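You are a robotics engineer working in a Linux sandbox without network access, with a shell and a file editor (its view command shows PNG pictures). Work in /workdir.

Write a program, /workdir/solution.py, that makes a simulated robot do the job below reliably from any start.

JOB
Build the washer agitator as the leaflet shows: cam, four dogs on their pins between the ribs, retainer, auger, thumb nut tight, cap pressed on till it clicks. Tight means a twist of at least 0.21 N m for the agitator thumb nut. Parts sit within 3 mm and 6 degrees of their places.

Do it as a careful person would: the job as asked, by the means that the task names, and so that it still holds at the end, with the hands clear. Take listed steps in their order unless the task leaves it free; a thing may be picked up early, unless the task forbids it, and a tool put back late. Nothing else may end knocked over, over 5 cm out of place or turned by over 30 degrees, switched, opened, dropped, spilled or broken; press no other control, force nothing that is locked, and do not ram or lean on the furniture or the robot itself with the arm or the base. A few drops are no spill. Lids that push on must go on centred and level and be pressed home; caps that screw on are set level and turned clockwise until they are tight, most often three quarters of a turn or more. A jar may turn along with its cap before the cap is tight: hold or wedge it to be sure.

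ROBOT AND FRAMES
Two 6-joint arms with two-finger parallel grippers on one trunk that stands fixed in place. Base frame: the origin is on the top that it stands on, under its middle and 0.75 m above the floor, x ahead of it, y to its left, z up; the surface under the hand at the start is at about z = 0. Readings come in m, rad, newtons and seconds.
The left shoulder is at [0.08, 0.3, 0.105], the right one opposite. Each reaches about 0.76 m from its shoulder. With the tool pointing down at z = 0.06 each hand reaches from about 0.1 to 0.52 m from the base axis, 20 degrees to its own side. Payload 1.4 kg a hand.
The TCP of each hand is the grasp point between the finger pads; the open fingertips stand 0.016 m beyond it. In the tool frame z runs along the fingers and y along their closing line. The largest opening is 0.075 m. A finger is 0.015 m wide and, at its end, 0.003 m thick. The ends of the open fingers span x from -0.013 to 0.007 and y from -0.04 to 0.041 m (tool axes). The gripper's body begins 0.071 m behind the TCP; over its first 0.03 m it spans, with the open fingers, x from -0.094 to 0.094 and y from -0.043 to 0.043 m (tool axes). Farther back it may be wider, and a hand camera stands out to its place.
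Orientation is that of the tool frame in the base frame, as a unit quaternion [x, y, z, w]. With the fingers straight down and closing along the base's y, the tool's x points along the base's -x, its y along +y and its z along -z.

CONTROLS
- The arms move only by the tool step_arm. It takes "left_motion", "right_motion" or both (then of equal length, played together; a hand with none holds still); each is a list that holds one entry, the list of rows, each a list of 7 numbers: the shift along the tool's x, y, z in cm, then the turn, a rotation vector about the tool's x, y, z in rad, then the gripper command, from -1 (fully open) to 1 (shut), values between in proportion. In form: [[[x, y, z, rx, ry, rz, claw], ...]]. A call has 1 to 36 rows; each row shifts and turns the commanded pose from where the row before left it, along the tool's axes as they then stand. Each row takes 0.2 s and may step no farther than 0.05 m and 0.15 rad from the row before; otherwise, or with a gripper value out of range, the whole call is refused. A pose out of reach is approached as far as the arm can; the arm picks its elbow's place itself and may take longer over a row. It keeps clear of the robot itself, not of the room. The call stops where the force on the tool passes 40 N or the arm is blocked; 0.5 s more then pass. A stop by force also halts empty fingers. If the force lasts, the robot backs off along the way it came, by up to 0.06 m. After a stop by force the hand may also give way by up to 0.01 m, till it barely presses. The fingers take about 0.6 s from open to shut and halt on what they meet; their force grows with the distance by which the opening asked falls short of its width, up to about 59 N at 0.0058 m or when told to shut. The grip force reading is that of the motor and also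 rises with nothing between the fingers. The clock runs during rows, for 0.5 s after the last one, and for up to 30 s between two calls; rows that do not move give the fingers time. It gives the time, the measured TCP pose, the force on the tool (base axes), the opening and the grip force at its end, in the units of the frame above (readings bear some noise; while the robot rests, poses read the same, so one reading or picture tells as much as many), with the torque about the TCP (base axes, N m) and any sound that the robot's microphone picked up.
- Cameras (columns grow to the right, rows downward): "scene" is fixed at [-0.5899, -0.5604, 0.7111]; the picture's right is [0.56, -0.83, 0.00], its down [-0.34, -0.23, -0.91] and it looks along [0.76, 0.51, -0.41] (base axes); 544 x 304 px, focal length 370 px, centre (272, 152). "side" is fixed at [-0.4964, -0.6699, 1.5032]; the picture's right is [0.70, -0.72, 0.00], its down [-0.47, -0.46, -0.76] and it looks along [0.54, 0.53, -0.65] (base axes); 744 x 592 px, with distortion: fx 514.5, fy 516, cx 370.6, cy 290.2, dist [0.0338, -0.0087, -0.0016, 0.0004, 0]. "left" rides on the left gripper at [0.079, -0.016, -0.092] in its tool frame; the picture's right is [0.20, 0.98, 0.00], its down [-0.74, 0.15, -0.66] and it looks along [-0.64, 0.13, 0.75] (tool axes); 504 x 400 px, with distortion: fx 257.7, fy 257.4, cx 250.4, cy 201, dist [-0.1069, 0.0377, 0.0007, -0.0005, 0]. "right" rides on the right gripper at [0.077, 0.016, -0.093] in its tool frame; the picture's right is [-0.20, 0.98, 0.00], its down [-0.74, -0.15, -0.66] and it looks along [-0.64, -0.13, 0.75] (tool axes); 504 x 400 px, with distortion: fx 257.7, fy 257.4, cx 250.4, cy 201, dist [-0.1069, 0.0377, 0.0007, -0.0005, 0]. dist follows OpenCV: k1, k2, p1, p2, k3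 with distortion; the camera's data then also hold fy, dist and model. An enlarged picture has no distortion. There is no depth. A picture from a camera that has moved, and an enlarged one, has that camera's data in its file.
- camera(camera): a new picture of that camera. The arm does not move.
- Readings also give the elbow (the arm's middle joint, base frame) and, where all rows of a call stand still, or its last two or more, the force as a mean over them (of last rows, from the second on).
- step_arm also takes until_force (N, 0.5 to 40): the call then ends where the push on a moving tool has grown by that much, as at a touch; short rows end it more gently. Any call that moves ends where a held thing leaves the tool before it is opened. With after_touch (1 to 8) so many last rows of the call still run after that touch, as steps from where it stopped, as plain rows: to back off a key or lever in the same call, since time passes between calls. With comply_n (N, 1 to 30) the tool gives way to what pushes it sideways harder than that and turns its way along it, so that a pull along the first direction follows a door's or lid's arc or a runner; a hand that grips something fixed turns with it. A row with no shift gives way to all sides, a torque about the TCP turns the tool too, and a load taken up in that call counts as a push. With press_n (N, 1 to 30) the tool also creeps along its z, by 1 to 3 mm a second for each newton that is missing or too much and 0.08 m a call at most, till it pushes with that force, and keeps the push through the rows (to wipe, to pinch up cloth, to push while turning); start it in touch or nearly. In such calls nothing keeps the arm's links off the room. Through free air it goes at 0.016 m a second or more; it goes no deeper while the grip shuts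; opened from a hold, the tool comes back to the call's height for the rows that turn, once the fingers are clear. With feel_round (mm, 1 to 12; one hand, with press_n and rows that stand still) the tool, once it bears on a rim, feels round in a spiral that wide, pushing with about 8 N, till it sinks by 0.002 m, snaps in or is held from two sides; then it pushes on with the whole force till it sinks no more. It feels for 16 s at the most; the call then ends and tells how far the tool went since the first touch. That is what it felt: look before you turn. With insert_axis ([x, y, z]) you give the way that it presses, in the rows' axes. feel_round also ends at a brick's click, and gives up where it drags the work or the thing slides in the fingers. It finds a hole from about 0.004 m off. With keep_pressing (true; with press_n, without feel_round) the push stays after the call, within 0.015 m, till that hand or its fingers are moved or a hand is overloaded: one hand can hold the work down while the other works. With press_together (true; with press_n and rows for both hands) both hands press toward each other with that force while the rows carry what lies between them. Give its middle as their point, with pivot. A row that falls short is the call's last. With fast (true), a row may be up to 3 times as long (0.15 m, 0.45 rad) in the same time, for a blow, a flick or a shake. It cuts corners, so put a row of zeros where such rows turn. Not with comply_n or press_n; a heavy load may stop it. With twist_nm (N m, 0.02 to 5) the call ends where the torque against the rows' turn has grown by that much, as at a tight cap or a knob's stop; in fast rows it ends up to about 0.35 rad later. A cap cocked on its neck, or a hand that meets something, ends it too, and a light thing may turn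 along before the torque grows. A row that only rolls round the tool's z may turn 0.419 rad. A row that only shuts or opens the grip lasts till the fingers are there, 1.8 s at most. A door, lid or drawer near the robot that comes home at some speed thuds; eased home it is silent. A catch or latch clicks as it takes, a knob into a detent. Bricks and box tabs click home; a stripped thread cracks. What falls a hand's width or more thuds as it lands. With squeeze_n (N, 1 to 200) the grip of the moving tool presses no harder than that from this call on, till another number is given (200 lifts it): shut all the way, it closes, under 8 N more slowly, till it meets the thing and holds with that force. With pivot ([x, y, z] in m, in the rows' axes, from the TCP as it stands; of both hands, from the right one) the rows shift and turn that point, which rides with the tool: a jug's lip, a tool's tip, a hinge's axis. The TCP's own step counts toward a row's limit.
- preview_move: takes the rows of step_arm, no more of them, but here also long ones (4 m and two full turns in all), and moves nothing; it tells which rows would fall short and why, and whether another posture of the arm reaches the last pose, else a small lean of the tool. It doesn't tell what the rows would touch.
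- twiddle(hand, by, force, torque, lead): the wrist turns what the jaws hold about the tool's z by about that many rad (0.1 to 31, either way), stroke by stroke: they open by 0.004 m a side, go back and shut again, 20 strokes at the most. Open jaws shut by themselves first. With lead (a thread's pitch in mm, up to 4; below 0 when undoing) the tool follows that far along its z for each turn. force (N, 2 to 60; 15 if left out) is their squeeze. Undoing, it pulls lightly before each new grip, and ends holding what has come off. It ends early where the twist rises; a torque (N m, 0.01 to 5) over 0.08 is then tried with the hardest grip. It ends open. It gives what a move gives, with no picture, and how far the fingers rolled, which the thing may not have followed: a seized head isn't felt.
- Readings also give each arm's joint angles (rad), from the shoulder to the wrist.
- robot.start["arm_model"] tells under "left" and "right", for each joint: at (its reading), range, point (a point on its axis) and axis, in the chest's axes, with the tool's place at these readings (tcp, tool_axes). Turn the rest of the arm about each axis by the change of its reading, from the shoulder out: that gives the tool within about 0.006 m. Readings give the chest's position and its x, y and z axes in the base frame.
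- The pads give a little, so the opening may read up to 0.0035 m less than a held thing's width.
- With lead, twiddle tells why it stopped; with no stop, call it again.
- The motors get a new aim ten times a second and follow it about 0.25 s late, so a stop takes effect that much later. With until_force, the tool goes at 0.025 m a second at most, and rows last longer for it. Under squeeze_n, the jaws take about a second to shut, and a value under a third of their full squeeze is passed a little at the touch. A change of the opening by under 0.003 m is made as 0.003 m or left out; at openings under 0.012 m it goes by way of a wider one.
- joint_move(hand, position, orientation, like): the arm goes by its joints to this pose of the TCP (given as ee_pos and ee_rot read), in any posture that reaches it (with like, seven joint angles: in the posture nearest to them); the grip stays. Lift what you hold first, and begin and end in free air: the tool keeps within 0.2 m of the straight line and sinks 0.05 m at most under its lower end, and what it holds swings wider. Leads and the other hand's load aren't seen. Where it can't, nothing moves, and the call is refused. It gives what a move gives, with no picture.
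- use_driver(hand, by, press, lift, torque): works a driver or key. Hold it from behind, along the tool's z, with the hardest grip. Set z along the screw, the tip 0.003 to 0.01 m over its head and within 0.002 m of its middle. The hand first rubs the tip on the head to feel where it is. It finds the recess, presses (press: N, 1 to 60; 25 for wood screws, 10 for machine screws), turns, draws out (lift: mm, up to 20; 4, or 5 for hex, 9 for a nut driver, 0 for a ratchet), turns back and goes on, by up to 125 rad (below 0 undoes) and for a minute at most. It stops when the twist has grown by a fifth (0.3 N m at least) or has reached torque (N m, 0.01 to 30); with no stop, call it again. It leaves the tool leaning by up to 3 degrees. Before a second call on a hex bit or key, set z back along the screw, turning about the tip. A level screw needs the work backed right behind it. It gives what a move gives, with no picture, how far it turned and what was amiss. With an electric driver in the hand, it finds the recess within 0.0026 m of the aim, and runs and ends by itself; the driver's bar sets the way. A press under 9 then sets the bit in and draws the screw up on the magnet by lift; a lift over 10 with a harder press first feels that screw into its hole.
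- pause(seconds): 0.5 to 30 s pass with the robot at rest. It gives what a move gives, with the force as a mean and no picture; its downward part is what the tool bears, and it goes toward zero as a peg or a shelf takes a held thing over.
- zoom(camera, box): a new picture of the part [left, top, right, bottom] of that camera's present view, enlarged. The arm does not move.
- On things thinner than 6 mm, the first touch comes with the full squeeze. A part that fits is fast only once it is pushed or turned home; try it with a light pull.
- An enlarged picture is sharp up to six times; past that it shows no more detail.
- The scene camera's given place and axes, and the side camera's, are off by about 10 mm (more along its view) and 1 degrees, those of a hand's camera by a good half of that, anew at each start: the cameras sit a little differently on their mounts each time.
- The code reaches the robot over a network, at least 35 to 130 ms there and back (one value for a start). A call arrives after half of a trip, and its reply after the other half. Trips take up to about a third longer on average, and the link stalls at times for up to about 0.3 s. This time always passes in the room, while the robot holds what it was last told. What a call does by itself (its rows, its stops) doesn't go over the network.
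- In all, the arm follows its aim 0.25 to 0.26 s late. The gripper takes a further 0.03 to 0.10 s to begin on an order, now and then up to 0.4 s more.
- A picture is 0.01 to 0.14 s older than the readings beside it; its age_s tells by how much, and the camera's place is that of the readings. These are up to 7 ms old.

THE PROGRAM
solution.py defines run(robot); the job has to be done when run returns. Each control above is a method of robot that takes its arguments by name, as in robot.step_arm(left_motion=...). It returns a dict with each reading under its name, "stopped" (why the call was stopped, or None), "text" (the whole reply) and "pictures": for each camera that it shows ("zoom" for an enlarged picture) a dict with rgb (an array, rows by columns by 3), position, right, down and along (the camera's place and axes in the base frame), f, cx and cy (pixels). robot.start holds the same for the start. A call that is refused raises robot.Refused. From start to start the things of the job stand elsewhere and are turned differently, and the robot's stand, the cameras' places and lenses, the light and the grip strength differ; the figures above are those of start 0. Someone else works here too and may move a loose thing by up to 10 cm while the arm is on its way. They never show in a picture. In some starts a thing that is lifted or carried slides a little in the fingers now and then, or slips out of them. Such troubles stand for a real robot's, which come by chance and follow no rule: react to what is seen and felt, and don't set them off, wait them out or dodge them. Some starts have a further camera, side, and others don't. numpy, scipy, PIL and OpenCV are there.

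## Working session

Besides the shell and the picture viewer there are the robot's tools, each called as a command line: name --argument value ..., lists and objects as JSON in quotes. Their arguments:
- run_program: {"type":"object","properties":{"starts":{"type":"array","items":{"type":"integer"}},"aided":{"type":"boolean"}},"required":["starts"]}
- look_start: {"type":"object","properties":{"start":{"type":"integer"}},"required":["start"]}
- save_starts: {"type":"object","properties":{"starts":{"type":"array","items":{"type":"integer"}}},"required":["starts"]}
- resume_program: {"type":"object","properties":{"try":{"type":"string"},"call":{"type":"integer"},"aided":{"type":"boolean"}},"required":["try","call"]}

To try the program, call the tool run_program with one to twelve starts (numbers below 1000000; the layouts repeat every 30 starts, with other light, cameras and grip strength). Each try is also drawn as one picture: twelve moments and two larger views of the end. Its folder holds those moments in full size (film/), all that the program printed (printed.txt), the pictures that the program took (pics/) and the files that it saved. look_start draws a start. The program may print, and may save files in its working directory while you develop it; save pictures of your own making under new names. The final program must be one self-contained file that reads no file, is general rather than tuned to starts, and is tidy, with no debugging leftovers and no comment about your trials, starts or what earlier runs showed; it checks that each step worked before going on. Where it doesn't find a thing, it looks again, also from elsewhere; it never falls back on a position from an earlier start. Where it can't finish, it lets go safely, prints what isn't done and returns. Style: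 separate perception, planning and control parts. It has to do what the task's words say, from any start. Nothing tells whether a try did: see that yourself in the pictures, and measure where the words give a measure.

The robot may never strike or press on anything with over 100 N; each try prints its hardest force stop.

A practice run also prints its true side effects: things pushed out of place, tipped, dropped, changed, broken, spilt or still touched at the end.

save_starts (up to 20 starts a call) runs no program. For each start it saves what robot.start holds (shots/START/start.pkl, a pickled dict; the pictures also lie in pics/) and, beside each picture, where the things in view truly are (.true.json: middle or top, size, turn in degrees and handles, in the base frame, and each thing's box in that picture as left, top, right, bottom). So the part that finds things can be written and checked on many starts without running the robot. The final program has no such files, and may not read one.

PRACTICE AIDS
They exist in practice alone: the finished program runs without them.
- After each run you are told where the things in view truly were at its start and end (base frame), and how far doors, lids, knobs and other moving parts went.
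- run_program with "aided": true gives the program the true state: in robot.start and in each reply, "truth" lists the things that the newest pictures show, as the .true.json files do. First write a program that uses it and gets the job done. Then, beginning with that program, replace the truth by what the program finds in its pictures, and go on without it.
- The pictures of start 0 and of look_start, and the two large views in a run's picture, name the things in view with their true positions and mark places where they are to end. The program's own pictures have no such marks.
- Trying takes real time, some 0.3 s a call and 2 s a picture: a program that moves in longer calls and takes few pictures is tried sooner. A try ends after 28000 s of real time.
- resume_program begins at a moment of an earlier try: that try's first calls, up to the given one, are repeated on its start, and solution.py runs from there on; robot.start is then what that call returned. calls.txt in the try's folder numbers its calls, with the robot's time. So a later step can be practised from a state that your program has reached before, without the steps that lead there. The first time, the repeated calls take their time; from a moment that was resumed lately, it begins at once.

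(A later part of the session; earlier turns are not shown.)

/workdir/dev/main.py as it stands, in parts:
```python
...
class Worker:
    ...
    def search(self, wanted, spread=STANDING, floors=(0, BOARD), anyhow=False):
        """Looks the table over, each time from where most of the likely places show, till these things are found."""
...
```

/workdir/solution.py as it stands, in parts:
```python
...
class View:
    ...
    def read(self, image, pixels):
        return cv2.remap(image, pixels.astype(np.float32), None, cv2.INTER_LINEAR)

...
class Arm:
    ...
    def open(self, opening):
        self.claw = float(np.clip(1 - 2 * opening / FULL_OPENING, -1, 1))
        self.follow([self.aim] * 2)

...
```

run_program --starts '[42,44,52,53,54,55,56,57,58,59,60,61]'

```text
start 42: the program ran to its end; ended at 1134 s after 791 calls; force stops 0; side effects: none; picture: runs/032_start42/film.png
truly, at the start (base frame, m): agitator base middle [0.204, -0.081, 0.076], turned 86.0 degrees; agitator cam middle [0.258, 0.314, 0.026], turned 16.0 degrees; agitator dog middle [0.347, 0.309, 0.015], turned 126.0 degrees; agitator dog middle [0.337, 0.274, 0.015], turned -7.0 degrees; agitator dog middle [0.331, 0.222, 0.015], turned -7.0 degrees; agitator dog middle [0.324, 0.171, 0.015], turned -7.0 degrees; dog retainer middle [0.254, 0.198, 0.017], turned -6.0 degrees; agitator auger middle [0.312, -0.394, 0.05], turned -97.0 degrees; agitator thumb nut middle [0.276, -0.484, 0.016], turned -15.0 degrees; agitator cap middle [0.342, -0.511, 0.024], turned -97.0 degrees; auger parts board middle [0.307, -0.434, 0.006], turned -97.0 degrees; dog parts board middle [0.281, 0.254, 0.006], turned -97.0 degrees; dish sponge middle [0.558, 0.237, 0.016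]; spray bottle trigger middle [0.501, -0.377, 0.225], turned to -0.0 degrees (shut 0.0, open 20.0); carrot top middle [0.514, -0.517, 0.012], turned -151.0 degrees; spray bottle middle [0.534, -0.394, 0.135], turned -27.0 degrees
truly, at the end (base frame, m): agitator base middle [0.204, -0.081, 0.076], turned 86.0 degrees; agitator cam middle [0.205, -0.081, 0.09], turned -7.0 degrees; agitator dog middle [0.235, -0.079, 0.085], turned 72.0 degrees; agitator dog middle [0.202, -0.05, 0.085], turned 157.0 degrees; agitator dog middle [0.173, -0.084, 0.085], turned -111.0 degrees; dog retainer middle [0.204, -0.082, 0.102], turned -49.0 degrees; agitator auger middle [0.205, -0.08, 0.1], turned -78.0 degrees; agitator thumb nut middle [0.204, -0.081, 0.15], turned -3.0 degrees; agitator cap middle [0.205, -0.08, 0.15], turned -20.0 degrees; auger parts board middle [0.307, -0.434, 0.006], turned -97.0 degrees; dog parts board middle [0.281, 0.254, 0.006], turned -97.0 degrees; spray bottle trigger middle [0.501, -0.377, 0.225], turned to -0.0 degrees (shut 0.0, open 20.0); spray bottle middle [0.534, -0.394, 0.135], turned -27.0 degrees; carrot top middle [0.514, -0.517, 0.012], turned -151.0 degrees; dish sponge middle [0.558, 0.237, 0.016]; celery stub middle [0.514, -0.559, 0.012], turned -31.0 degrees
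truly, parts that move: spray bottle trigger turns from 0 (shut) to 20 (open) degrees: -0 at the start, -0 to -0 on the way, -0 at the end; pizza box left back ear turns from 90 (shut) to 0 (open) degrees: 0 at the start, 0 to 0 on the way, 0 at the end; pizza box left side turns from 90 (shut) to 0 (open) degrees: 0 at the start, 0 to 0 on the way, 0 at the end; pizza box back wall turns from 90 (shut) to 0 (open) degrees: -0 at the start, -0 to -0 on the way, -0 at the end; pizza box left front ear turns from 90 (shut) to 0 (open) degrees: -0 at the start, -0 to -0 on the way, -0 at the end; pizza box left lid wing turns from 90 (shut) to 0 (open) degrees: 0 at the start, 0 to 0 on the way, 0 at the end
Trying to fit dog 4: the dog is not where it was.
The agitator is built.

start 44: the program ran to its end; ended at 1107 s after 789 calls; force stops 0; side effects: none; picture: runs/032_start44/film.png
truly, at the start (base frame, m): agitator base middle [0.205, -0.094, 0.076], turned 174.0 degrees; agitator cam middle [0.226, 0.353, 0.026], turned -90.0 degrees; agitator dog middle [0.323, 0.373, 0.015], turned 0.0 degrees; agitator dog middle [0.323, 0.321, 0.015], turned 0.0 degrees; agitator dog middle [0.337, 0.283, 0.015], turned 41.0 degrees; agitator dog middle [0.323, 0.217, 0.015], turned 0.0 degrees; dog retainer middle [0.226, 0.237, 0.017], turned -90.0 degrees; agitator auger middle [0.294, -0.359, 0.05], turned -104.0 degrees; agitator thumb nut middle [0.224, -0.459, 0.016], turned -104.0 degrees; agitator cap middle [0.31, -0.478, 0.024], turned -104.0 degrees; auger parts board middle [0.284, -0.398, 0.006], turned -104.0 degrees; dog parts board middle [0.27, 0.295, 0.006], turned -90.0 degrees; dish sponge middle [0.57, 0.296, 0.016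]; spray bottle middle [0.494, -0.36, 0.135], turned -12.0 degrees; carrot top middle [0.54, -0.486, 0.012], turned -158.0 degrees; celery stub middle [0.535, -0.528, 0.012], turned -38.0 degrees
truly, at the end (base frame, m): agitator base middle [0.205, -0.094, 0.076], turned 174.0 degrees; agitator cam middle [0.205, -0.094, 0.09], turned 40.0 degrees; agitator dog middle [0.18, -0.075, 0.085], turned -156.0 degrees; agitator dog middle [0.185, -0.118, 0.085], turned -66.0 degrees; agitator dog middle [0.224, -0.07, 0.085], turned 119.0 degrees; agitator dog middle [0.229, -0.114, 0.085], turned 23.0 degrees; dog retainer middle [0.204, -0.094, 0.102], turned -65.0 degrees; agitator auger middle [0.205, -0.095, 0.1], turned 34.0 degrees; agitator thumb nut middle [0.205, -0.094, 0.15], turned -44.0 degrees; agitator cap middle [0.205, -0.095, 0.15], turned -66.0 degrees; auger parts board middle [0.284, -0.398, 0.006], turned -104.0 degrees; dog parts board middle [0.27, 0.295, 0.006], turned -90.0 degrees; spray bottle middle [0.494, -0.36, 0.135], turned -12.0 degrees; carrot top middle [0.54, -0.486, 0.012], turned -158.0 degrees; dish sponge middle [0.57, 0.296, 0.016]; celery stub middle [0.535, -0.528, 0.012], turned -38.0 degrees
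truly, parts that move: spray bottle trigger turns from 0 (shut) to 20 (open) degrees: -0 at the start, -0 to -0 on the way, -0 at the end
The agitator is built.

start 52: the program ran to its end; ended at 1066 s after 759 calls; force stops 0; side effects: none; picture: runs/032_start52/film.png
truly, at the start (base frame, m): agitator base middle [0.217, -0.117, 0.076], turned -95.0 degrees; agitator cam middle [0.295, 0.248, 0.026], turned -83.0 degrees; agitator dog middle [0.385, 0.271, 0.015], turned 30.0 degrees; agitator dog middle [0.377, 0.223, 0.015], turned 9.0 degrees; agitator dog middle [0.385, 0.172, 0.015], turned 9.0 degrees; agitator dog middle [0.399, 0.113, 0.015], turned -64.0 degrees; dog retainer middle [0.305, 0.129, 0.017], turned 20.0 degrees; agitator auger middle [0.293, -0.466, 0.05], turned -71.0 degrees; agitator thumb nut middle [0.278, -0.574, 0.016], turned 130.0 degrees; agitator cap middle [0.371, -0.557, 0.024], turned -71.0 degrees; dog parts board middle [0.329, 0.19, 0.006], turned -81.0 degrees; dish sponge middle [0.56, 0.195, 0.016]; spray bottle middle [0.597, -0.427, 0.135], turned 21.0 degrees; auger parts board middle [0.306, -0.504, 0.006], turned -71.0 degrees; washing machine agitator leaflet middle [0.58, -0.105, 0.133], turned -91.0 degrees; carrot top middle [0.566, -0.61, 0.012], turned -160.0 degrees
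truly, at the end (base frame, m): agitator base middle [0.217, -0.118, 0.076], turned -96.0 degrees; agitator cam middle [0.218, -0.118, 0.09], turned -23.0 degrees; agitator dog middle [0.248, -0.125, 0.085], turned 49.0 degrees; agitator dog middle [0.212, -0.149, 0.085], turned -38.0 degrees; agitator dog middle [0.224, -0.088, 0.085], turned 146.0 degrees; dog retainer middle [0.217, -0.118, 0.102], turned 23.0 degrees; agitator auger middle [0.217, -0.118, 0.1], turned -25.0 degrees; agitator thumb nut middle [0.217, -0.118, 0.15], turned -134.0 degrees; agitator cap middle [0.217, -0.118, 0.15], turned -13.0 degrees; auger parts board middle [0.306, -0.504, 0.006], turned -71.0 degrees; dog parts board middle [0.329, 0.19, 0.006], turned -81.0 degrees; spray bottle trigger middle [0.563, -0.441, 0.225], turned to -0.0 degrees (shut 0.0, open 20.0); spray bottle middle [0.597, -0.427, 0.135], turned 21.0 degrees; dish sponge middle [0.56, 0.195, 0.016]; washing machine agitator leaflet middle [0.58, -0.105, 0.133], turned -91.0 degrees; carrot top middle [0.566, -0.61, 0.012], turned -160.0 degrees
truly, parts that move: spray bottle trigger turns from 0 (shut) to 20 (open) degrees: -0 at the start, -0 to -0 on the way, -0 at the end
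Trying to fit dog 4: the dog is not where it was.
The agitator is built.

start 53: the program ran to its end; ended at 984 s after 714 calls; force stops 0; side effects: none; picture: runs/032_start53/film.png
truly, at the start (base frame, m): agitator base middle [0.255, -0.151, 0.076], turned 154.0 degrees; agitator cam middle [0.306, 0.259, 0.026], turned -103.0 degrees; agitator dog middle [0.394, 0.273, 0.015], turned 1.0 degrees; agitator dog middle [0.394, 0.221, 0.015], turned 1.0 degrees; agitator dog middle [0.395, 0.169, 0.015], turned 1.0 degrees; agitator dog middle [0.396, 0.117, 0.015], turned 1.0 degrees; dog retainer middle [0.299, 0.136, 0.017], turned -89.0 degrees; agitator auger middle [0.261, -0.454, 0.05], turned -64.0 degrees; agitator thumb nut middle [0.271, -0.576, 0.016], turned -64.0 degrees; agitator cap middle [0.35, -0.536, 0.024], turned -64.0 degrees; dog parts board middle [0.342, 0.195, 0.006], turned -89.0 degrees; dish sponge middle [0.601, 0.191, 0.016]; washing machine agitator leaflet middle [0.573, -0.109, 0.133], turned -93.0 degrees; spray bottle trigger middle [0.596, -0.416, 0.225], turned to -0.0 degrees (shut 0.0, open 20.0); auger parts board middle [0.278, -0.49, 0.006], turned -64.0 degrees; spray bottle middle [0.63, -0.43, 0.135], turned -23.0 degrees
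truly, at the end (base frame, m): agitator base middle [0.255, -0.151, 0.076], turned 154.0 degrees; agitator cam middle [0.254, -0.15, 0.09], turned 124.0 degrees; agitator dog middle [0.233, -0.128, 0.085], turned -162.0 degrees; agitator dog middle [0.233, -0.172, 0.085], turned -72.0 degrees; agitator dog middle [0.277, -0.127, 0.085], turned 109.0 degrees; agitator dog middle [0.277, -0.172, 0.085], turned 18.0 degrees; dog retainer middle [0.255, -0.15, 0.102], turned -106.0 degrees; agitator auger middle [0.254, -0.15, 0.1], turned -41.0 degrees; agitator thumb nut middle [0.255, -0.151, 0.15], turned 41.0 degrees; agitator cap middle [0.254, -0.15, 0.15], turned 13.0 degrees; auger parts board middle [0.278, -0.49, 0.006], turned -64.0 degrees; dog parts board middle [0.342, 0.195, 0.006], turned -89.0 degrees; spray bottle trigger middle [0.596, -0.416, 0.225], turned to -0.0 degrees (shut 0.0, open 20.0); spray bottle middle [0.63, -0.43, 0.135], turned -23.0 degrees; washing machine agitator leaflet middle [0.573, -0.109, 0.133], turned -93.0 degrees; dish sponge middle [0.601, 0.191, 0.016]
truly, parts that move: spray bottle trigger turns from 0 (shut) to 20 (open) degrees: -0 at the start, -0 to -0 on the way, -0 at the end
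The agitator is built.

start 54: the program ran to its end; ended at 1049 s after 772 calls; force stops 0; side effects: none; picture: runs/032_start54/film.png
truly, at the start (base frame, m): agitator base middle [0.247, -0.118, 0.076], turned -170.0 degrees; agitator cam middle [0.276, 0.24, 0.026], turned -90.0 degrees; agitator dog middle [0.373, 0.273, 0.015], turned 0.0 degrees; agitator dog middle [0.373, 0.221, 0.015], turned 0.0 degrees; agitator dog middle [0.376, 0.182, 0.015], turned 140.0 degrees; agitator dog middle [0.373, 0.117, 0.015], turned 0.0 degrees; dog retainer middle [0.276, 0.137, 0.017], turned -90.0 degrees; agitator auger middle [0.321, -0.416, 0.05], turned -75.0 degrees; agitator thumb nut middle [0.308, -0.537, 0.016], turned -75.0 degrees; agitator cap middle [0.387, -0.525, 0.024], turned 56.0 degrees; auger parts board middle [0.331, -0.455, 0.006], turned -75.0 degrees; dog parts board middle [0.32, 0.195, 0.006], turned -90.0 degrees; dish sponge middle [0.572, 0.178, 0.016]; spray bottle trigger middle [0.522, -0.414, 0.225], turned to -0.0 degrees (shut 0.0, open 20.0); spray bottle middle [0.558, -0.413, 0.135], turned 2.0 degrees; celery stub middle [0.57, -0.609, 0.012], turned -55.0 degrees
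truly, at the end (base frame, m): agitator base middle [0.247, -0.118, 0.076], turned -170.0 degrees; agitator cam middle [0.247, -0.117, 0.09], turned -96.0 degrees; agitator dog middle [0.278, -0.115, 0.085], turned 68.0 degrees; agitator dog middle [0.25, -0.148, 0.085], turned -22.0 degrees; agitator dog middle [0.244, -0.086, 0.085], turned 158.0 degrees; agitator dog middle [0.216, -0.121, 0.085], turned -112.0 degrees; dog retainer middle [0.246, -0.117, 0.102], turned -117.0 degrees; agitator auger middle [0.247, -0.117, 0.1], turned -66.0 degrees; agitator thumb nut middle [0.247, -0.118, 0.15], turned 28.0 degrees; agitator cap middle [0.247, -0.117, 0.15], turned 97.0 degrees; auger parts board middle [0.331, -0.455, 0.006], turned -75.0 degrees; spray bottle trigger middle [0.522, -0.414, 0.225], turned to -0.0 degrees (shut 0.0, open 20.0); dog parts board middle [0.32, 0.195, 0.006], turned -90.0 degrees; spray bottle middle [0.558, -0.413, 0.135], turned 2.0 degrees; dish sponge middle [0.572, 0.178, 0.016]; washing machine agitator leaflet middle [0.59, -0.142, 0.133], turned -93.0 degrees
truly, parts that move: spray bottle trigger turns from 0 (shut) to 20 (open) degrees: -0 at the start, -0 to -0 on the way, -0 at the end
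The agitator is built.

start 55: the program ran to its end; ended at 1091 s after 745 calls; force stops 0; side effects: none; picture: runs/032_start55/film.png
truly, at the start (base frame, m): agitator base middle [0.238, -0.105, 0.076], turned 71.0 degrees; agitator cam middle [0.272, 0.264, 0.026], turned -96.0 degrees; agitator dog middle [0.37, 0.275, 0.015], turned -6.0 degrees; agitator dog middle [0.365, 0.223, 0.015], turned -6.0 degrees; agitator dog middle [0.341, 0.162, 0.015], turned 128.0 degrees; agitator dog middle [0.355, 0.119, 0.015], turned -6.0 degrees; dog retainer middle [0.26, 0.149, 0.017], turned -96.0 degrees; agitator auger middle [0.269, -0.416, 0.05], turned -61.0 degrees; agitator thumb nut middle [0.317, -0.537, 0.016], turned -168.0 degrees; agitator cap middle [0.361, -0.493, 0.024], turned -61.0 degrees; auger parts board middle [0.288, -0.451, 0.006], turned -61.0 degrees; dog parts board middle [0.31, 0.202, 0.006], turned -96.0 degrees; dish sponge middle [0.59, 0.163, 0.016]; spray bottle trigger middle [0.566, -0.467, 0.225], turned to -0.0 degrees (shut 0.0, open 20.0); spray bottle middle [0.594, -0.443, 0.135], turned 40.0 degrees; celery stub middle [0.578, -0.636, 0.012], turned -54.0 degrees
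truly, at the end (base frame, m): agitator base middle [0.238, -0.105, 0.076], turned 71.0 degrees; agitator cam middle [0.238, -0.105, 0.09], turned 13.0 degrees; agitator dog middle [0.225, -0.076, 0.085], turned 177.0 degrees; agitator dog middle [0.267, -0.092, 0.085], turned 85.0 degrees; agitator dog middle [0.21, -0.118, 0.085], turned -91.0 degrees; agitator dog middle [0.252, -0.133, 0.085], turned 0.0 degrees; dog retainer middle [0.238, -0.105, 0.102], turned -105.0 degrees; agitator auger middle [0.238, -0.106, 0.1], turned 127.0 degrees; agitator thumb nut middle [0.238, -0.105, 0.15], turned -32.0 degrees; agitator cap middle [0.238, -0.106, 0.15], turned -4.0 degrees; auger parts board middle [0.288, -0.451, 0.006], turned -61.0 degrees; dog parts board middle [0.31, 0.202, 0.006], turned -96.0 degrees; spray bottle trigger middle [0.566, -0.467, 0.225], turned to -0.0 degrees (shut 0.0, open 20.0); spray bottle middle [0.594, -0.443, 0.135], turned 40.0 degrees; washing machine agitator leaflet middle [0.575, -0.142, 0.133], turned -94.0 degrees; dish sponge middle [0.59, 0.163, 0.016]
truly, parts that move: spray bottle trigger turns from 0 (shut) to 20 (open) degrees: -0 at the start, -0 to -0 on the way, -0 at the end
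Trying to fit dog 3: the dog is not where it was.
The agitator is built.

start 56: the program ran to its end; ended at 1037 s after 709 calls; force stops 0; side effects: none; picture: runs/032_start56/film.png
truly, at the start (base frame, m): agitator base middle [0.228, -0.132, 0.076], turned -92.0 degrees; agitator cam middle [0.267, 0.262, 0.026], turned -40.0 degrees; agitator dog middle [0.373, 0.273, 0.015], turned 0.0 degrees; agitator dog middle [0.373, 0.221, 0.015], turned 0.0 degrees; agitator dog middle [0.375, 0.182, 0.015], turned -127.0 degrees; agitator dog middle [0.373, 0.117, 0.015], turned 0.0 degrees; dog retainer middle [0.276, 0.137, 0.017], turned -90.0 degrees; agitator auger middle [0.317, -0.423, 0.05], turned -92.0 degrees; agitator thumb nut middle [0.27, -0.536, 0.016], turned -92.0 degrees; agitator cap middle [0.358, -0.536, 0.024], turned -92.0 degrees; dog parts board middle [0.32, 0.195, 0.006], turned -90.0 degrees; spray bottle trigger middle [0.511, -0.42, 0.225], turned to -0.0 degrees (shut 0.0, open 20.0); spray bottle middle [0.548, -0.42, 0.135], turned 1.0 degrees; dish sponge middle [0.567, 0.216, 0.016]; auger parts board middle [0.316, -0.463, 0.006], turned -92.0 degrees; washing machine agitator leaflet middle [0.562, -0.104, 0.133], turned -84.0 degrees
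truly, at the end (base frame, m): agitator base middle [0.228, -0.132, 0.076], turned -93.0 degrees; agitator cam middle [0.228, -0.132, 0.09], turned 131.0 degrees; agitator dog middle [0.204, -0.113, 0.085], turned -155.0 degrees; agitator dog middle [0.21, -0.157, 0.085], turned -63.0 degrees; agitator dog middle [0.247, -0.107, 0.085], turned 114.0 degrees; agitator dog middle [0.253, -0.151, 0.085], turned 23.0 degrees; dog retainer middle [0.228, -0.132, 0.102], turned -109.0 degrees; agitator auger middle [0.228, -0.133, 0.1], turned -63.0 degrees; agitator thumb nut middle [0.228, -0.132, 0.15], turned 5.0 degrees; agitator cap middle [0.228, -0.133, 0.15], turned -37.0 degrees; auger parts board middle [0.316, -0.463, 0.006], turned -92.0 degrees; spray bottle trigger middle [0.511, -0.42, 0.225], turned to -0.0 degrees (shut 0.0, open 20.0); dog parts board middle [0.32, 0.195, 0.006], turned -90.0 degrees; spray bottle middle [0.548, -0.42, 0.135], turned 1.0 degrees; dish sponge middle [0.567, 0.216, 0.016]; washing machine agitator leaflet middle [0.562, -0.104, 0.133], turned -84.0 degrees
truly, parts that move: spray bottle trigger turns from 0 (shut) to 20 (open) degrees: -0 at the start, -0 to -0 on the way, -0 at the end
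The agitator is built.

start 57: the program ran to its end; ended at 1143 s after 773 calls; force stops 0; side effects: none; picture: runs/032_start57/film.png
truly, at the start (base frame, m): agitator base middle [0.324, -0.204, 0.076], turned -88.0 degrees; agitator cam middle [0.276, 0.253, 0.026], turned -90.0 degrees; agitator dog middle [0.373, 0.273, 0.015], turned 0.0 degrees; agitator dog middle [0.373, 0.221, 0.015], turned 0.0 degrees; agitator dog middle [0.359, 0.186, 0.015], turned -136.0 degrees; agitator dog middle [0.373, 0.117, 0.015], turned 0.0 degrees; dog retainer middle [0.276, 0.137, 0.017], turned -90.0 degrees; agitator auger middle [0.358, -0.442, 0.05], turned -90.0 degrees; agitator thumb nut middle [0.315, -0.556, 0.016], turned -90.0 degrees; agitator cap middle [0.423, -0.566, 0.024], turned 172.0 degrees; dog parts board middle [0.32, 0.195, 0.006], turned -90.0 degrees; auger parts board middle [0.359, -0.482, 0.006], turned -90.0 degrees; dish sponge middle [0.614, 0.171, 0.016]; carrot top middle [0.568, -0.587, 0.012], turned -136.0 degrees; celery stub middle [0.579, -0.627, 0.012], turned -16.0 degrees; scrap saucer middle [0.586, -0.605, 0.01], turned 14.0 degrees
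truly, at the end (base frame, m): agitator base middle [0.324, -0.204, 0.076], turned -88.0 degrees; agitator cam middle [0.324, -0.205, 0.09], turned 23.0 degrees; agitator dog middle [0.307, -0.179, 0.085], turned -171.0 degrees; agitator dog middle [0.299, -0.223, 0.085], turned -81.0 degrees; agitator dog middle [0.343, -0.23, 0.085], turned 8.0 degrees; agitator dog middle [0.35, -0.186, 0.085], turned 97.0 degrees; dog retainer middle [0.324, -0.205, 0.102], turned -139.0 degrees; agitator auger middle [0.325, -0.204, 0.1], turned 3.0 degrees; agitator thumb nut middle [0.324, -0.204, 0.15], turned -10.0 degrees; agitator cap middle [0.325, -0.204, 0.15], turned -180.0 degrees; auger parts board middle [0.359, -0.482, 0.006], turned -90.0 degrees; dog parts board middle [0.32, 0.195, 0.006], turned -90.0 degrees; spray bottle middle [0.622, -0.422, 0.135], turned 3.0 degrees; washing machine agitator leaflet middle [0.578, -0.109, 0.133], turned -85.0 degrees; carrot top middle [0.568, -0.587, 0.012], turned -136.0 degrees; dish sponge middle [0.614, 0.171, 0.016]
truly, parts that move: spray bottle trigger turns from 0 (shut) to 20 (open) degrees: -0 at the start, -0 to -0 on the way, -0 at the end
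Trying to fit the auger: the right arm was stopped: stopped in row 4 (right hand): the held thing left the tool; the commanded pose is now the measured one.
Trying to set the cap on: the right arm was stopped: stopped in row 9 (right hand): the held thing left the tool; the commanded pose is now the measured one.
The agitator is built.

start 58: the program ran to its end; ended at 1072 s after 741 calls; force stops 0; side effects: none; picture: runs/032_start58/film.png
truly, at the start (base frame, m): agitator base middle [0.243, -0.138, 0.076], turned 70.0 degrees; agitator cam middle [0.268, 0.252, 0.026], turned -90.0 degrees; agitator dog middle [0.364, 0.272, 0.015], turned 0.0 degrees; agitator dog middle [0.364, 0.22, 0.015], turned 0.0 degrees; agitator dog middle [0.364, 0.168, 0.015], turned 0.0 degrees; agitator dog middle [0.365, 0.116, 0.015], turned 0.0 degrees; dog retainer middle [0.268, 0.136, 0.017], turned -90.0 degrees; agitator auger middle [0.297, -0.451, 0.05], turned -64.0 degrees; agitator thumb nut middle [0.308, -0.573, 0.016], turned -64.0 degrees; agitator cap middle [0.386, -0.532, 0.024], turned -64.0 degrees; auger parts board middle [0.315, -0.487, 0.006], turned -64.0 degrees; dog parts board middle [0.312, 0.194, 0.006], turned -90.0 degrees; dish sponge middle [0.586, 0.205, 0.016]; spray bottle trigger middle [0.555, -0.429, 0.225], turned to -0.0 degrees (shut 0.0, open 20.0); carrot top middle [0.549, -0.622, 0.012], turned -144.0 degrees; spray bottle middle [0.591, -0.424, 0.135], turned 7.0 degrees
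truly, at the end (base frame, m): agitator base middle [0.243, -0.138, 0.076], turned 69.0 degrees; agitator cam middle [0.243, -0.138, 0.09], turned 130.0 degrees; agitator dog middle [0.218, -0.118, 0.085], turned -155.0 degrees; agitator dog middle [0.223, -0.162, 0.085], turned -66.0 degrees; agitator dog middle [0.261, -0.113, 0.085], turned 116.0 degrees; agitator dog middle [0.267, -0.157, 0.085], turned 25.0 degrees; dog retainer middle [0.243, -0.137, 0.102], turned -94.0 degrees; agitator auger middle [0.243, -0.138, 0.1], turned 84.0 degrees; agitator thumb nut middle [0.243, -0.138, 0.15], turned 13.0 degrees; agitator cap middle [0.243, -0.138, 0.15], turned 2.0 degrees; auger parts board middle [0.315, -0.487, 0.006], turned -64.0 degrees; dog parts board middle [0.312, 0.194, 0.006], turned -90.0 degrees; spray bottle trigger middle [0.555, -0.429, 0.225], turned to -0.0 degrees (shut 0.0, open 20.0); spray bottle middle [0.591, -0.424, 0.135], turned 7.0 degrees; dish sponge middle [0.586, 0.205, 0.016]; washing machine agitator leaflet middle [0.56, -0.097, 0.133], turned -84.0 degrees
truly, parts that move: spray bottle trigger turns from 0 (shut) to 20 (open) degrees: -0 at the start, -0 to -0 on the way, -0 at the end
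Trying to set the cap on: the cap is not where it was.
The agitator is built.

start 59: the program ran to its end; ended at 995 s after 736 calls; force stops 0; side effects: none; picture: runs/032_start59/film.png
truly, at the start (base frame, m): agitator base middle [0.243, -0.116, 0.076], turned 179.0 degrees; agitator cam middle [0.29, 0.245, 0.026], turned -85.0 degrees; agitator dog middle [0.385, 0.272, 0.015], turned 5.0 degrees; agitator dog middle [0.389, 0.221, 0.015], turned 5.0 degrees; agitator dog middle [0.386, 0.175, 0.015], turned -19.0 degrees; agitator dog middle [0.402, 0.136, 0.015], turned -51.0 degrees; dog retainer middle [0.3, 0.129, 0.017], turned -85.0 degrees; agitator auger middle [0.344, -0.407, 0.05], turned -86.0 degrees; agitator thumb nut middle [0.307, -0.523, 0.016], turned -86.0 degrees; agitator cap middle [0.395, -0.516, 0.024], turned -86.0 degrees; auger parts board middle [0.346, -0.446, 0.006], turned -86.0 degrees; dog parts board middle [0.339, 0.19, 0.006], turned -85.0 degrees; dish sponge middle [0.583, 0.216, 0.016]; spray bottle trigger middle [0.517, -0.459, 0.225], turned to -0.0 degrees (shut 0.0, open 20.0); spray bottle middle [0.552, -0.451, 0.135], turned 13.0 degrees; carrot top middle [0.55, -0.586, 0.012], turned -159.0 degrees
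truly, at the end (base frame, m): agitator base middle [0.243, -0.115, 0.076], turned 179.0 degrees; agitator cam middle [0.244, -0.116, 0.09], turned -17.0 degrees; agitator dog middle [0.275, -0.119, 0.085], turned 57.0 degrees; agitator dog middle [0.241, -0.146, 0.085], turned -32.0 degrees; agitator dog middle [0.247, -0.084, 0.085], turned 147.0 degrees; agitator dog middle [0.213, -0.112, 0.085], turned -121.0 degrees; dog retainer middle [0.244, -0.116, 0.102], turned -114.0 degrees; agitator auger middle [0.243, -0.115, 0.1], turned -62.0 degrees; agitator thumb nut middle [0.243, -0.115, 0.15], turned 23.0 degrees; agitator cap middle [0.243, -0.115, 0.15], turned -46.0 degrees; auger parts board middle [0.346, -0.447, 0.006], turned -86.0 degrees; spray bottle trigger middle [0.517, -0.459, 0.225], turned to -0.0 degrees (shut 0.0, open 20.0); dog parts board middle [0.339, 0.19, 0.006], turned -85.0 degrees; spray bottle middle [0.552, -0.451, 0.135], turned 13.0 degrees; washing machine agitator leaflet middle [0.583, -0.18, 0.133], turned -88.0 degrees; dish sponge middle [0.583, 0.216, 0.016]
truly, parts that move: spray bottle trigger turns from 0 (shut) to 20 (open) degrees: -0 at the start, -0 to -0 on the way, -0 at the end
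The agitator is built.

start 60: the program ran to its end; ended at 1105 s after 757 calls; force stops 0; side effects: none; picture: runs/032_start60/film.png
truly, at the start (base frame, m): agitator base middle [0.231, -0.101, 0.076], turned 102.0 degrees; agitator cam middle [0.269, 0.341, 0.026], turned -83.0 degrees; agitator dog middle [0.362, 0.372, 0.015], turned 7.0 degrees; agitator dog middle [0.369, 0.321, 0.015], turned 7.0 degrees; agitator dog middle [0.375, 0.269, 0.015], turned 7.0 degrees; agitator dog middle [0.382, 0.207, 0.015], turned -155.0 degrees; dog retainer middle [0.283, 0.225, 0.017], turned -83.0 degrees; agitator auger middle [0.341, -0.356, 0.05], turned -100.0 degrees; agitator thumb nut middle [0.294, -0.453, 0.016], turned 180.0 degrees; agitator cap middle [0.364, -0.474, 0.024], turned -100.0 degrees; dog parts board middle [0.32, 0.288, 0.006], turned -83.0 degrees; spray bottle middle [0.544, -0.332, 0.135], turned 21.0 degrees; spray bottle trigger middle [0.51, -0.345, 0.225], turned to -0.0 degrees (shut 0.0, open 20.0); auger parts board middle [0.334, -0.395, 0.006], turned -100.0 degrees; dish sponge middle [0.619, 0.249, 0.016]; carrot top middle [0.605, -0.475, 0.012], turned -154.0 degrees
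truly, at the end (base frame, m): agitator base middle [0.231, -0.101, 0.076], turned 102.0 degrees; agitator cam middle [0.23, -0.101, 0.09], turned -95.0 degrees; agitator dog middle [0.261, -0.097, 0.085], turned 70.0 degrees; agitator dog middle [0.234, -0.132, 0.085], turned -20.0 degrees; agitator dog middle [0.227, -0.07, 0.085], turned 160.0 degrees; agitator dog middle [0.2, -0.105, 0.085], turned -108.0 degrees; dog retainer middle [0.23, -0.1, 0.102], turned -156.0 degrees; agitator auger middle [0.231, -0.101, 0.1], turned -87.0 degrees; agitator thumb nut middle [0.231, -0.101, 0.15], turned 169.0 degrees; agitator cap middle [0.231, -0.101, 0.15], turned -55.0 degrees; auger parts board middle [0.334, -0.395, 0.006], turned -100.0 degrees; dog parts board middle [0.32, 0.288, 0.006], turned -83.0 degrees; spray bottle trigger middle [0.51, -0.345, 0.225], turned to -0.0 degrees (shut 0.0, open 20.0); spray bottle middle [0.544, -0.332, 0.135], turned 21.0 degrees; carrot top middle [0.605, -0.475, 0.012], turned -154.0 degrees; dish sponge middle [0.619, 0.249, 0.016]
truly, parts that move: spray bottle trigger turns from 0 (shut) to 20 (open) degrees: -0 at the start, -0 to -0 on the way, -0 at the end
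The agitator is built.

start 61: the program ran to its end; ended at 1032 s after 754 calls; force stops 0; side effects: none; picture: runs/032_start61/film.png
truly, at the start (base frame, m): agitator base middle [0.256, -0.114, 0.076], turned 99.0 degrees; agitator cam middle [0.276, 0.253, 0.026], turned -90.0 degrees; agitator dog middle [0.373, 0.273, 0.015], turned 0.0 degrees; agitator dog middle [0.373, 0.221, 0.015], turned 0.0 degrees; agitator dog middle [0.384, 0.178, 0.015], turned 173.0 degrees; agitator dog middle [0.394, 0.134, 0.015], turned -172.0 degrees; dog retainer middle [0.276, 0.137, 0.017], turned -90.0 degrees; agitator auger middle [0.285, -0.426, 0.05], turned -63.0 degrees; agitator thumb nut middle [0.285, -0.544, 0.016], turned -41.0 degrees; agitator cap middle [0.387, -0.514, 0.024], turned 141.0 degrees; dog parts board middle [0.32, 0.195, 0.006], turned -90.0 degrees; auger parts board middle [0.303, -0.462, 0.006], turned -63.0 degrees; spray bottle middle [0.606, -0.433, 0.135], turned 21.0 degrees; washing machine agitator leaflet middle [0.589, -0.092, 0.133], turned -93.0 degrees; dish sponge middle [0.646, 0.213, 0.016]; carrot top middle [0.548, -0.555, 0.012], turned -157.0 degrees
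truly, at the end (base frame, m): agitator base middle [0.256, -0.114, 0.076], turned 99.0 degrees; agitator cam middle [0.256, -0.114, 0.09], turned -97.0 degrees; agitator dog middle [0.288, -0.112, 0.085], turned 65.0 degrees; agitator dog middle [0.259, -0.146, 0.085], turned -23.0 degrees; agitator dog middle [0.254, -0.083, 0.085], turned 157.0 degrees; agitator dog middle [0.226, -0.117, 0.085], turned -112.0 degrees; dog retainer middle [0.257, -0.115, 0.102], turned -118.0 degrees; agitator auger middle [0.256, -0.115, 0.1], turned 110.0 degrees; agitator thumb nut middle [0.256, -0.114, 0.15], turned 46.0 degrees; agitator cap middle [0.256, -0.115, 0.15], turned -166.0 degrees; auger parts board middle [0.303, -0.463, 0.006], turned -63.0 degrees; dog parts board middle [0.32, 0.195, 0.006], turned -90.0 degrees; spray bottle trigger middle [0.572, -0.446, 0.225], turned to -0.0 degrees (shut 0.0, open 20.0); spray bottle middle [0.606, -0.433, 0.135], turned 21.0 degrees; carrot top middle [0.548, -0.555, 0.012], turned -157.0 degrees; celery stub middle [0.544, -0.597, 0.012], turned -37.0 degrees
truly, parts that move: spray bottle trigger turns from 0 (shut) to 20 (open) degrees: -0 at the start, -0 to -0 on the way, -0 at the end
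The agitator is built.
```

```bash
cd /workdir; cp solution.py tmp/solution_032.py; rm -rf tmp/src_032; cp -r src tmp/src_032; python3 - <<'EOF'
import re,glob,numpy as np
for f in sorted(glob.glob('/workdir/runs/029*/log.txt')+glob.glob('/workdir/runs/031*/log.txt')):
    s=open(f).read()
    if 'press the cap' not in s:continue
    t=s[s.index('tighten the thumb'):s.index('set the cap on')]
    idle=[float(m[1].split()[-1])/100 for m in re.finditer(r'swing -\d\d+ False .*T \[([^\]]*)\]',t)]
    tw=[float(x) for x in re.findall(r'twist (-?[\d.]+)',t)]
    snug=len(re.findall(r'swing -\d+ True',t))
    F=re.findall(r'push_down (\d+)',s)
    print(f.split('/')[3][-7:],'idle n%d %.2f..%.2f p70 %.2f'%(len(idle),min(idle),max(idle),np.percentile([.1]+idle,70)),'snug',snug,'twists',len(tw),tw[-3:],'cap',F[-1],'crack' in s)
EOF
```

```text
start15 idle n12 0.00..0.09 p70 0.08 snug 1 twists 7 [0.35, 0.37, 0.44] cap 18 False
start16 idle n13 0.04..0.13 p70 0.10 snug 1 twists 6 [0.36, 0.43, 0.44] cap 22 False
start17 idle n12 0.04..0.12 p70 0.09 snug 1 twists 7 [0.37, 0.39, 0.41] cap 18 False
start18 idle n14 0.05..0.13 p70 0.10 snug 1 twists 7 [0.31, 0.37, 0.44] cap 22 FalseTraceback (most recent call last):
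  File "<stdin>", line 10, in <module>
ValueError: min() iterable argument is empty
```

```bash
cd /workdir; cat > dev/nutstat.py <<'EOF'
import re,glob,sys,numpy as np
for f in sorted(sum([glob.glob('/workdir/runs/%s*/log.txt'%a) for a in sys.argv[1:]],[])):
    s=open(f).read()
    if not re.search('== c\d+ press the cap',s):continue
    t=s[re.search('== c\d+ tighten',s).start():re.search('== c\d+ set the cap',s).start()]
    idle=[float(m[1].split()[-1])/100 for m in re.finditer(r'swing -\d\d+ False .*T \[([^\]]*)\]',t)]
    tw=[float(x) for x in re.findall(r'twist (-?[\d.]+)',t)]
    snug=len(re.findall(r'swing -\d+ True',t))
    F=re.findall(r'push_down (\d+)',s)
    print(f.split('/')[3][-2:],'idle %d %.2f..%.2f'%(len(idle),min(idle),max(idle)),'snug',snug,len(tw),tw[-1],'cap',F[-1],'CRACK'*('crack' in s))
EOF
python3 -W ignore dev/nutstat.py 029 030 031 | paste - - 
```

```text
15 idle 12 0.00..0.09 snug 1 7 0.44 cap 18 	16 idle 13 0.04..0.13 snug 1 6 0.44 cap 22 
17 idle 12 0.04..0.12 snug 1 7 0.41 cap 18 	18 idle 14 0.05..0.13 snug 1 7 0.44 cap 22 
20 idle 14 0.03..0.13 snug 1 6 0.38 cap 14 	22 idle 12 0.04..0.14 snug 1 5 0.43 cap 22 
23 idle 14 0.03..0.11 snug 1 5 0.43 cap 22 	24 idle 14 0.04..0.12 snug 1 9 0.44 cap 22 
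25 idle 12 0.04..0.10 snug 1 7 0.42 cap 22 	26 idle 12 0.01..0.12 snug 1 9 0.4 cap 18 
27 idle 12 0.02..0.10 snug 1 6 0.4 cap 18 	30 idle 13 0.01..0.09 snug 1 6 0.42 cap 14 
31 idle 13 -0.01..0.15 snug 1 5 0.4 cap 14 	33 idle 12 0.02..0.12 snug 1 12 0.44 cap 18 
35 idle 12 0.05..0.13 snug 1 8 0.45 cap 18 	36 idle 14 0.06..0.12 snug 1 7 0.42 cap 14 
38 idle 13 0.03..0.10 snug 1 10 0.43 cap 22 	39 idle 12 0.04..0.12 snug 1 5 0.44 cap 18 
41 idle 14 0.06..0.12 snug 1 10 0.45 cap 18 	28 idle 14 0.04..0.11 snug 1 7 0.41 cap 22 
29 idle 13 0.04..0.11 snug 1 5 0.44 cap 18 	43 idle 13 0.02..0.12 snug 1 9 0.44 cap 18 
45 idle 12 0.01..0.09 snug 1 5 0.43 cap 14 	46 idle 12 0.06..0.12 snug 1 7 0.41 cap 10 
47 idle 12 0.04..0.11 snug 1 7 0.45 cap 18 	48 idle 14 0.02..0.11 snug 1 12 0.43 cap 22 
49 idle 13 0.02..0.11 snug 1 6 0.47 cap 14 	50 idle 14 0.00..0.12 snug 1 9 0.41 cap 18 
51 idle 15 0.02..0.13 snug 1 6 0.44 cap 26 	
```

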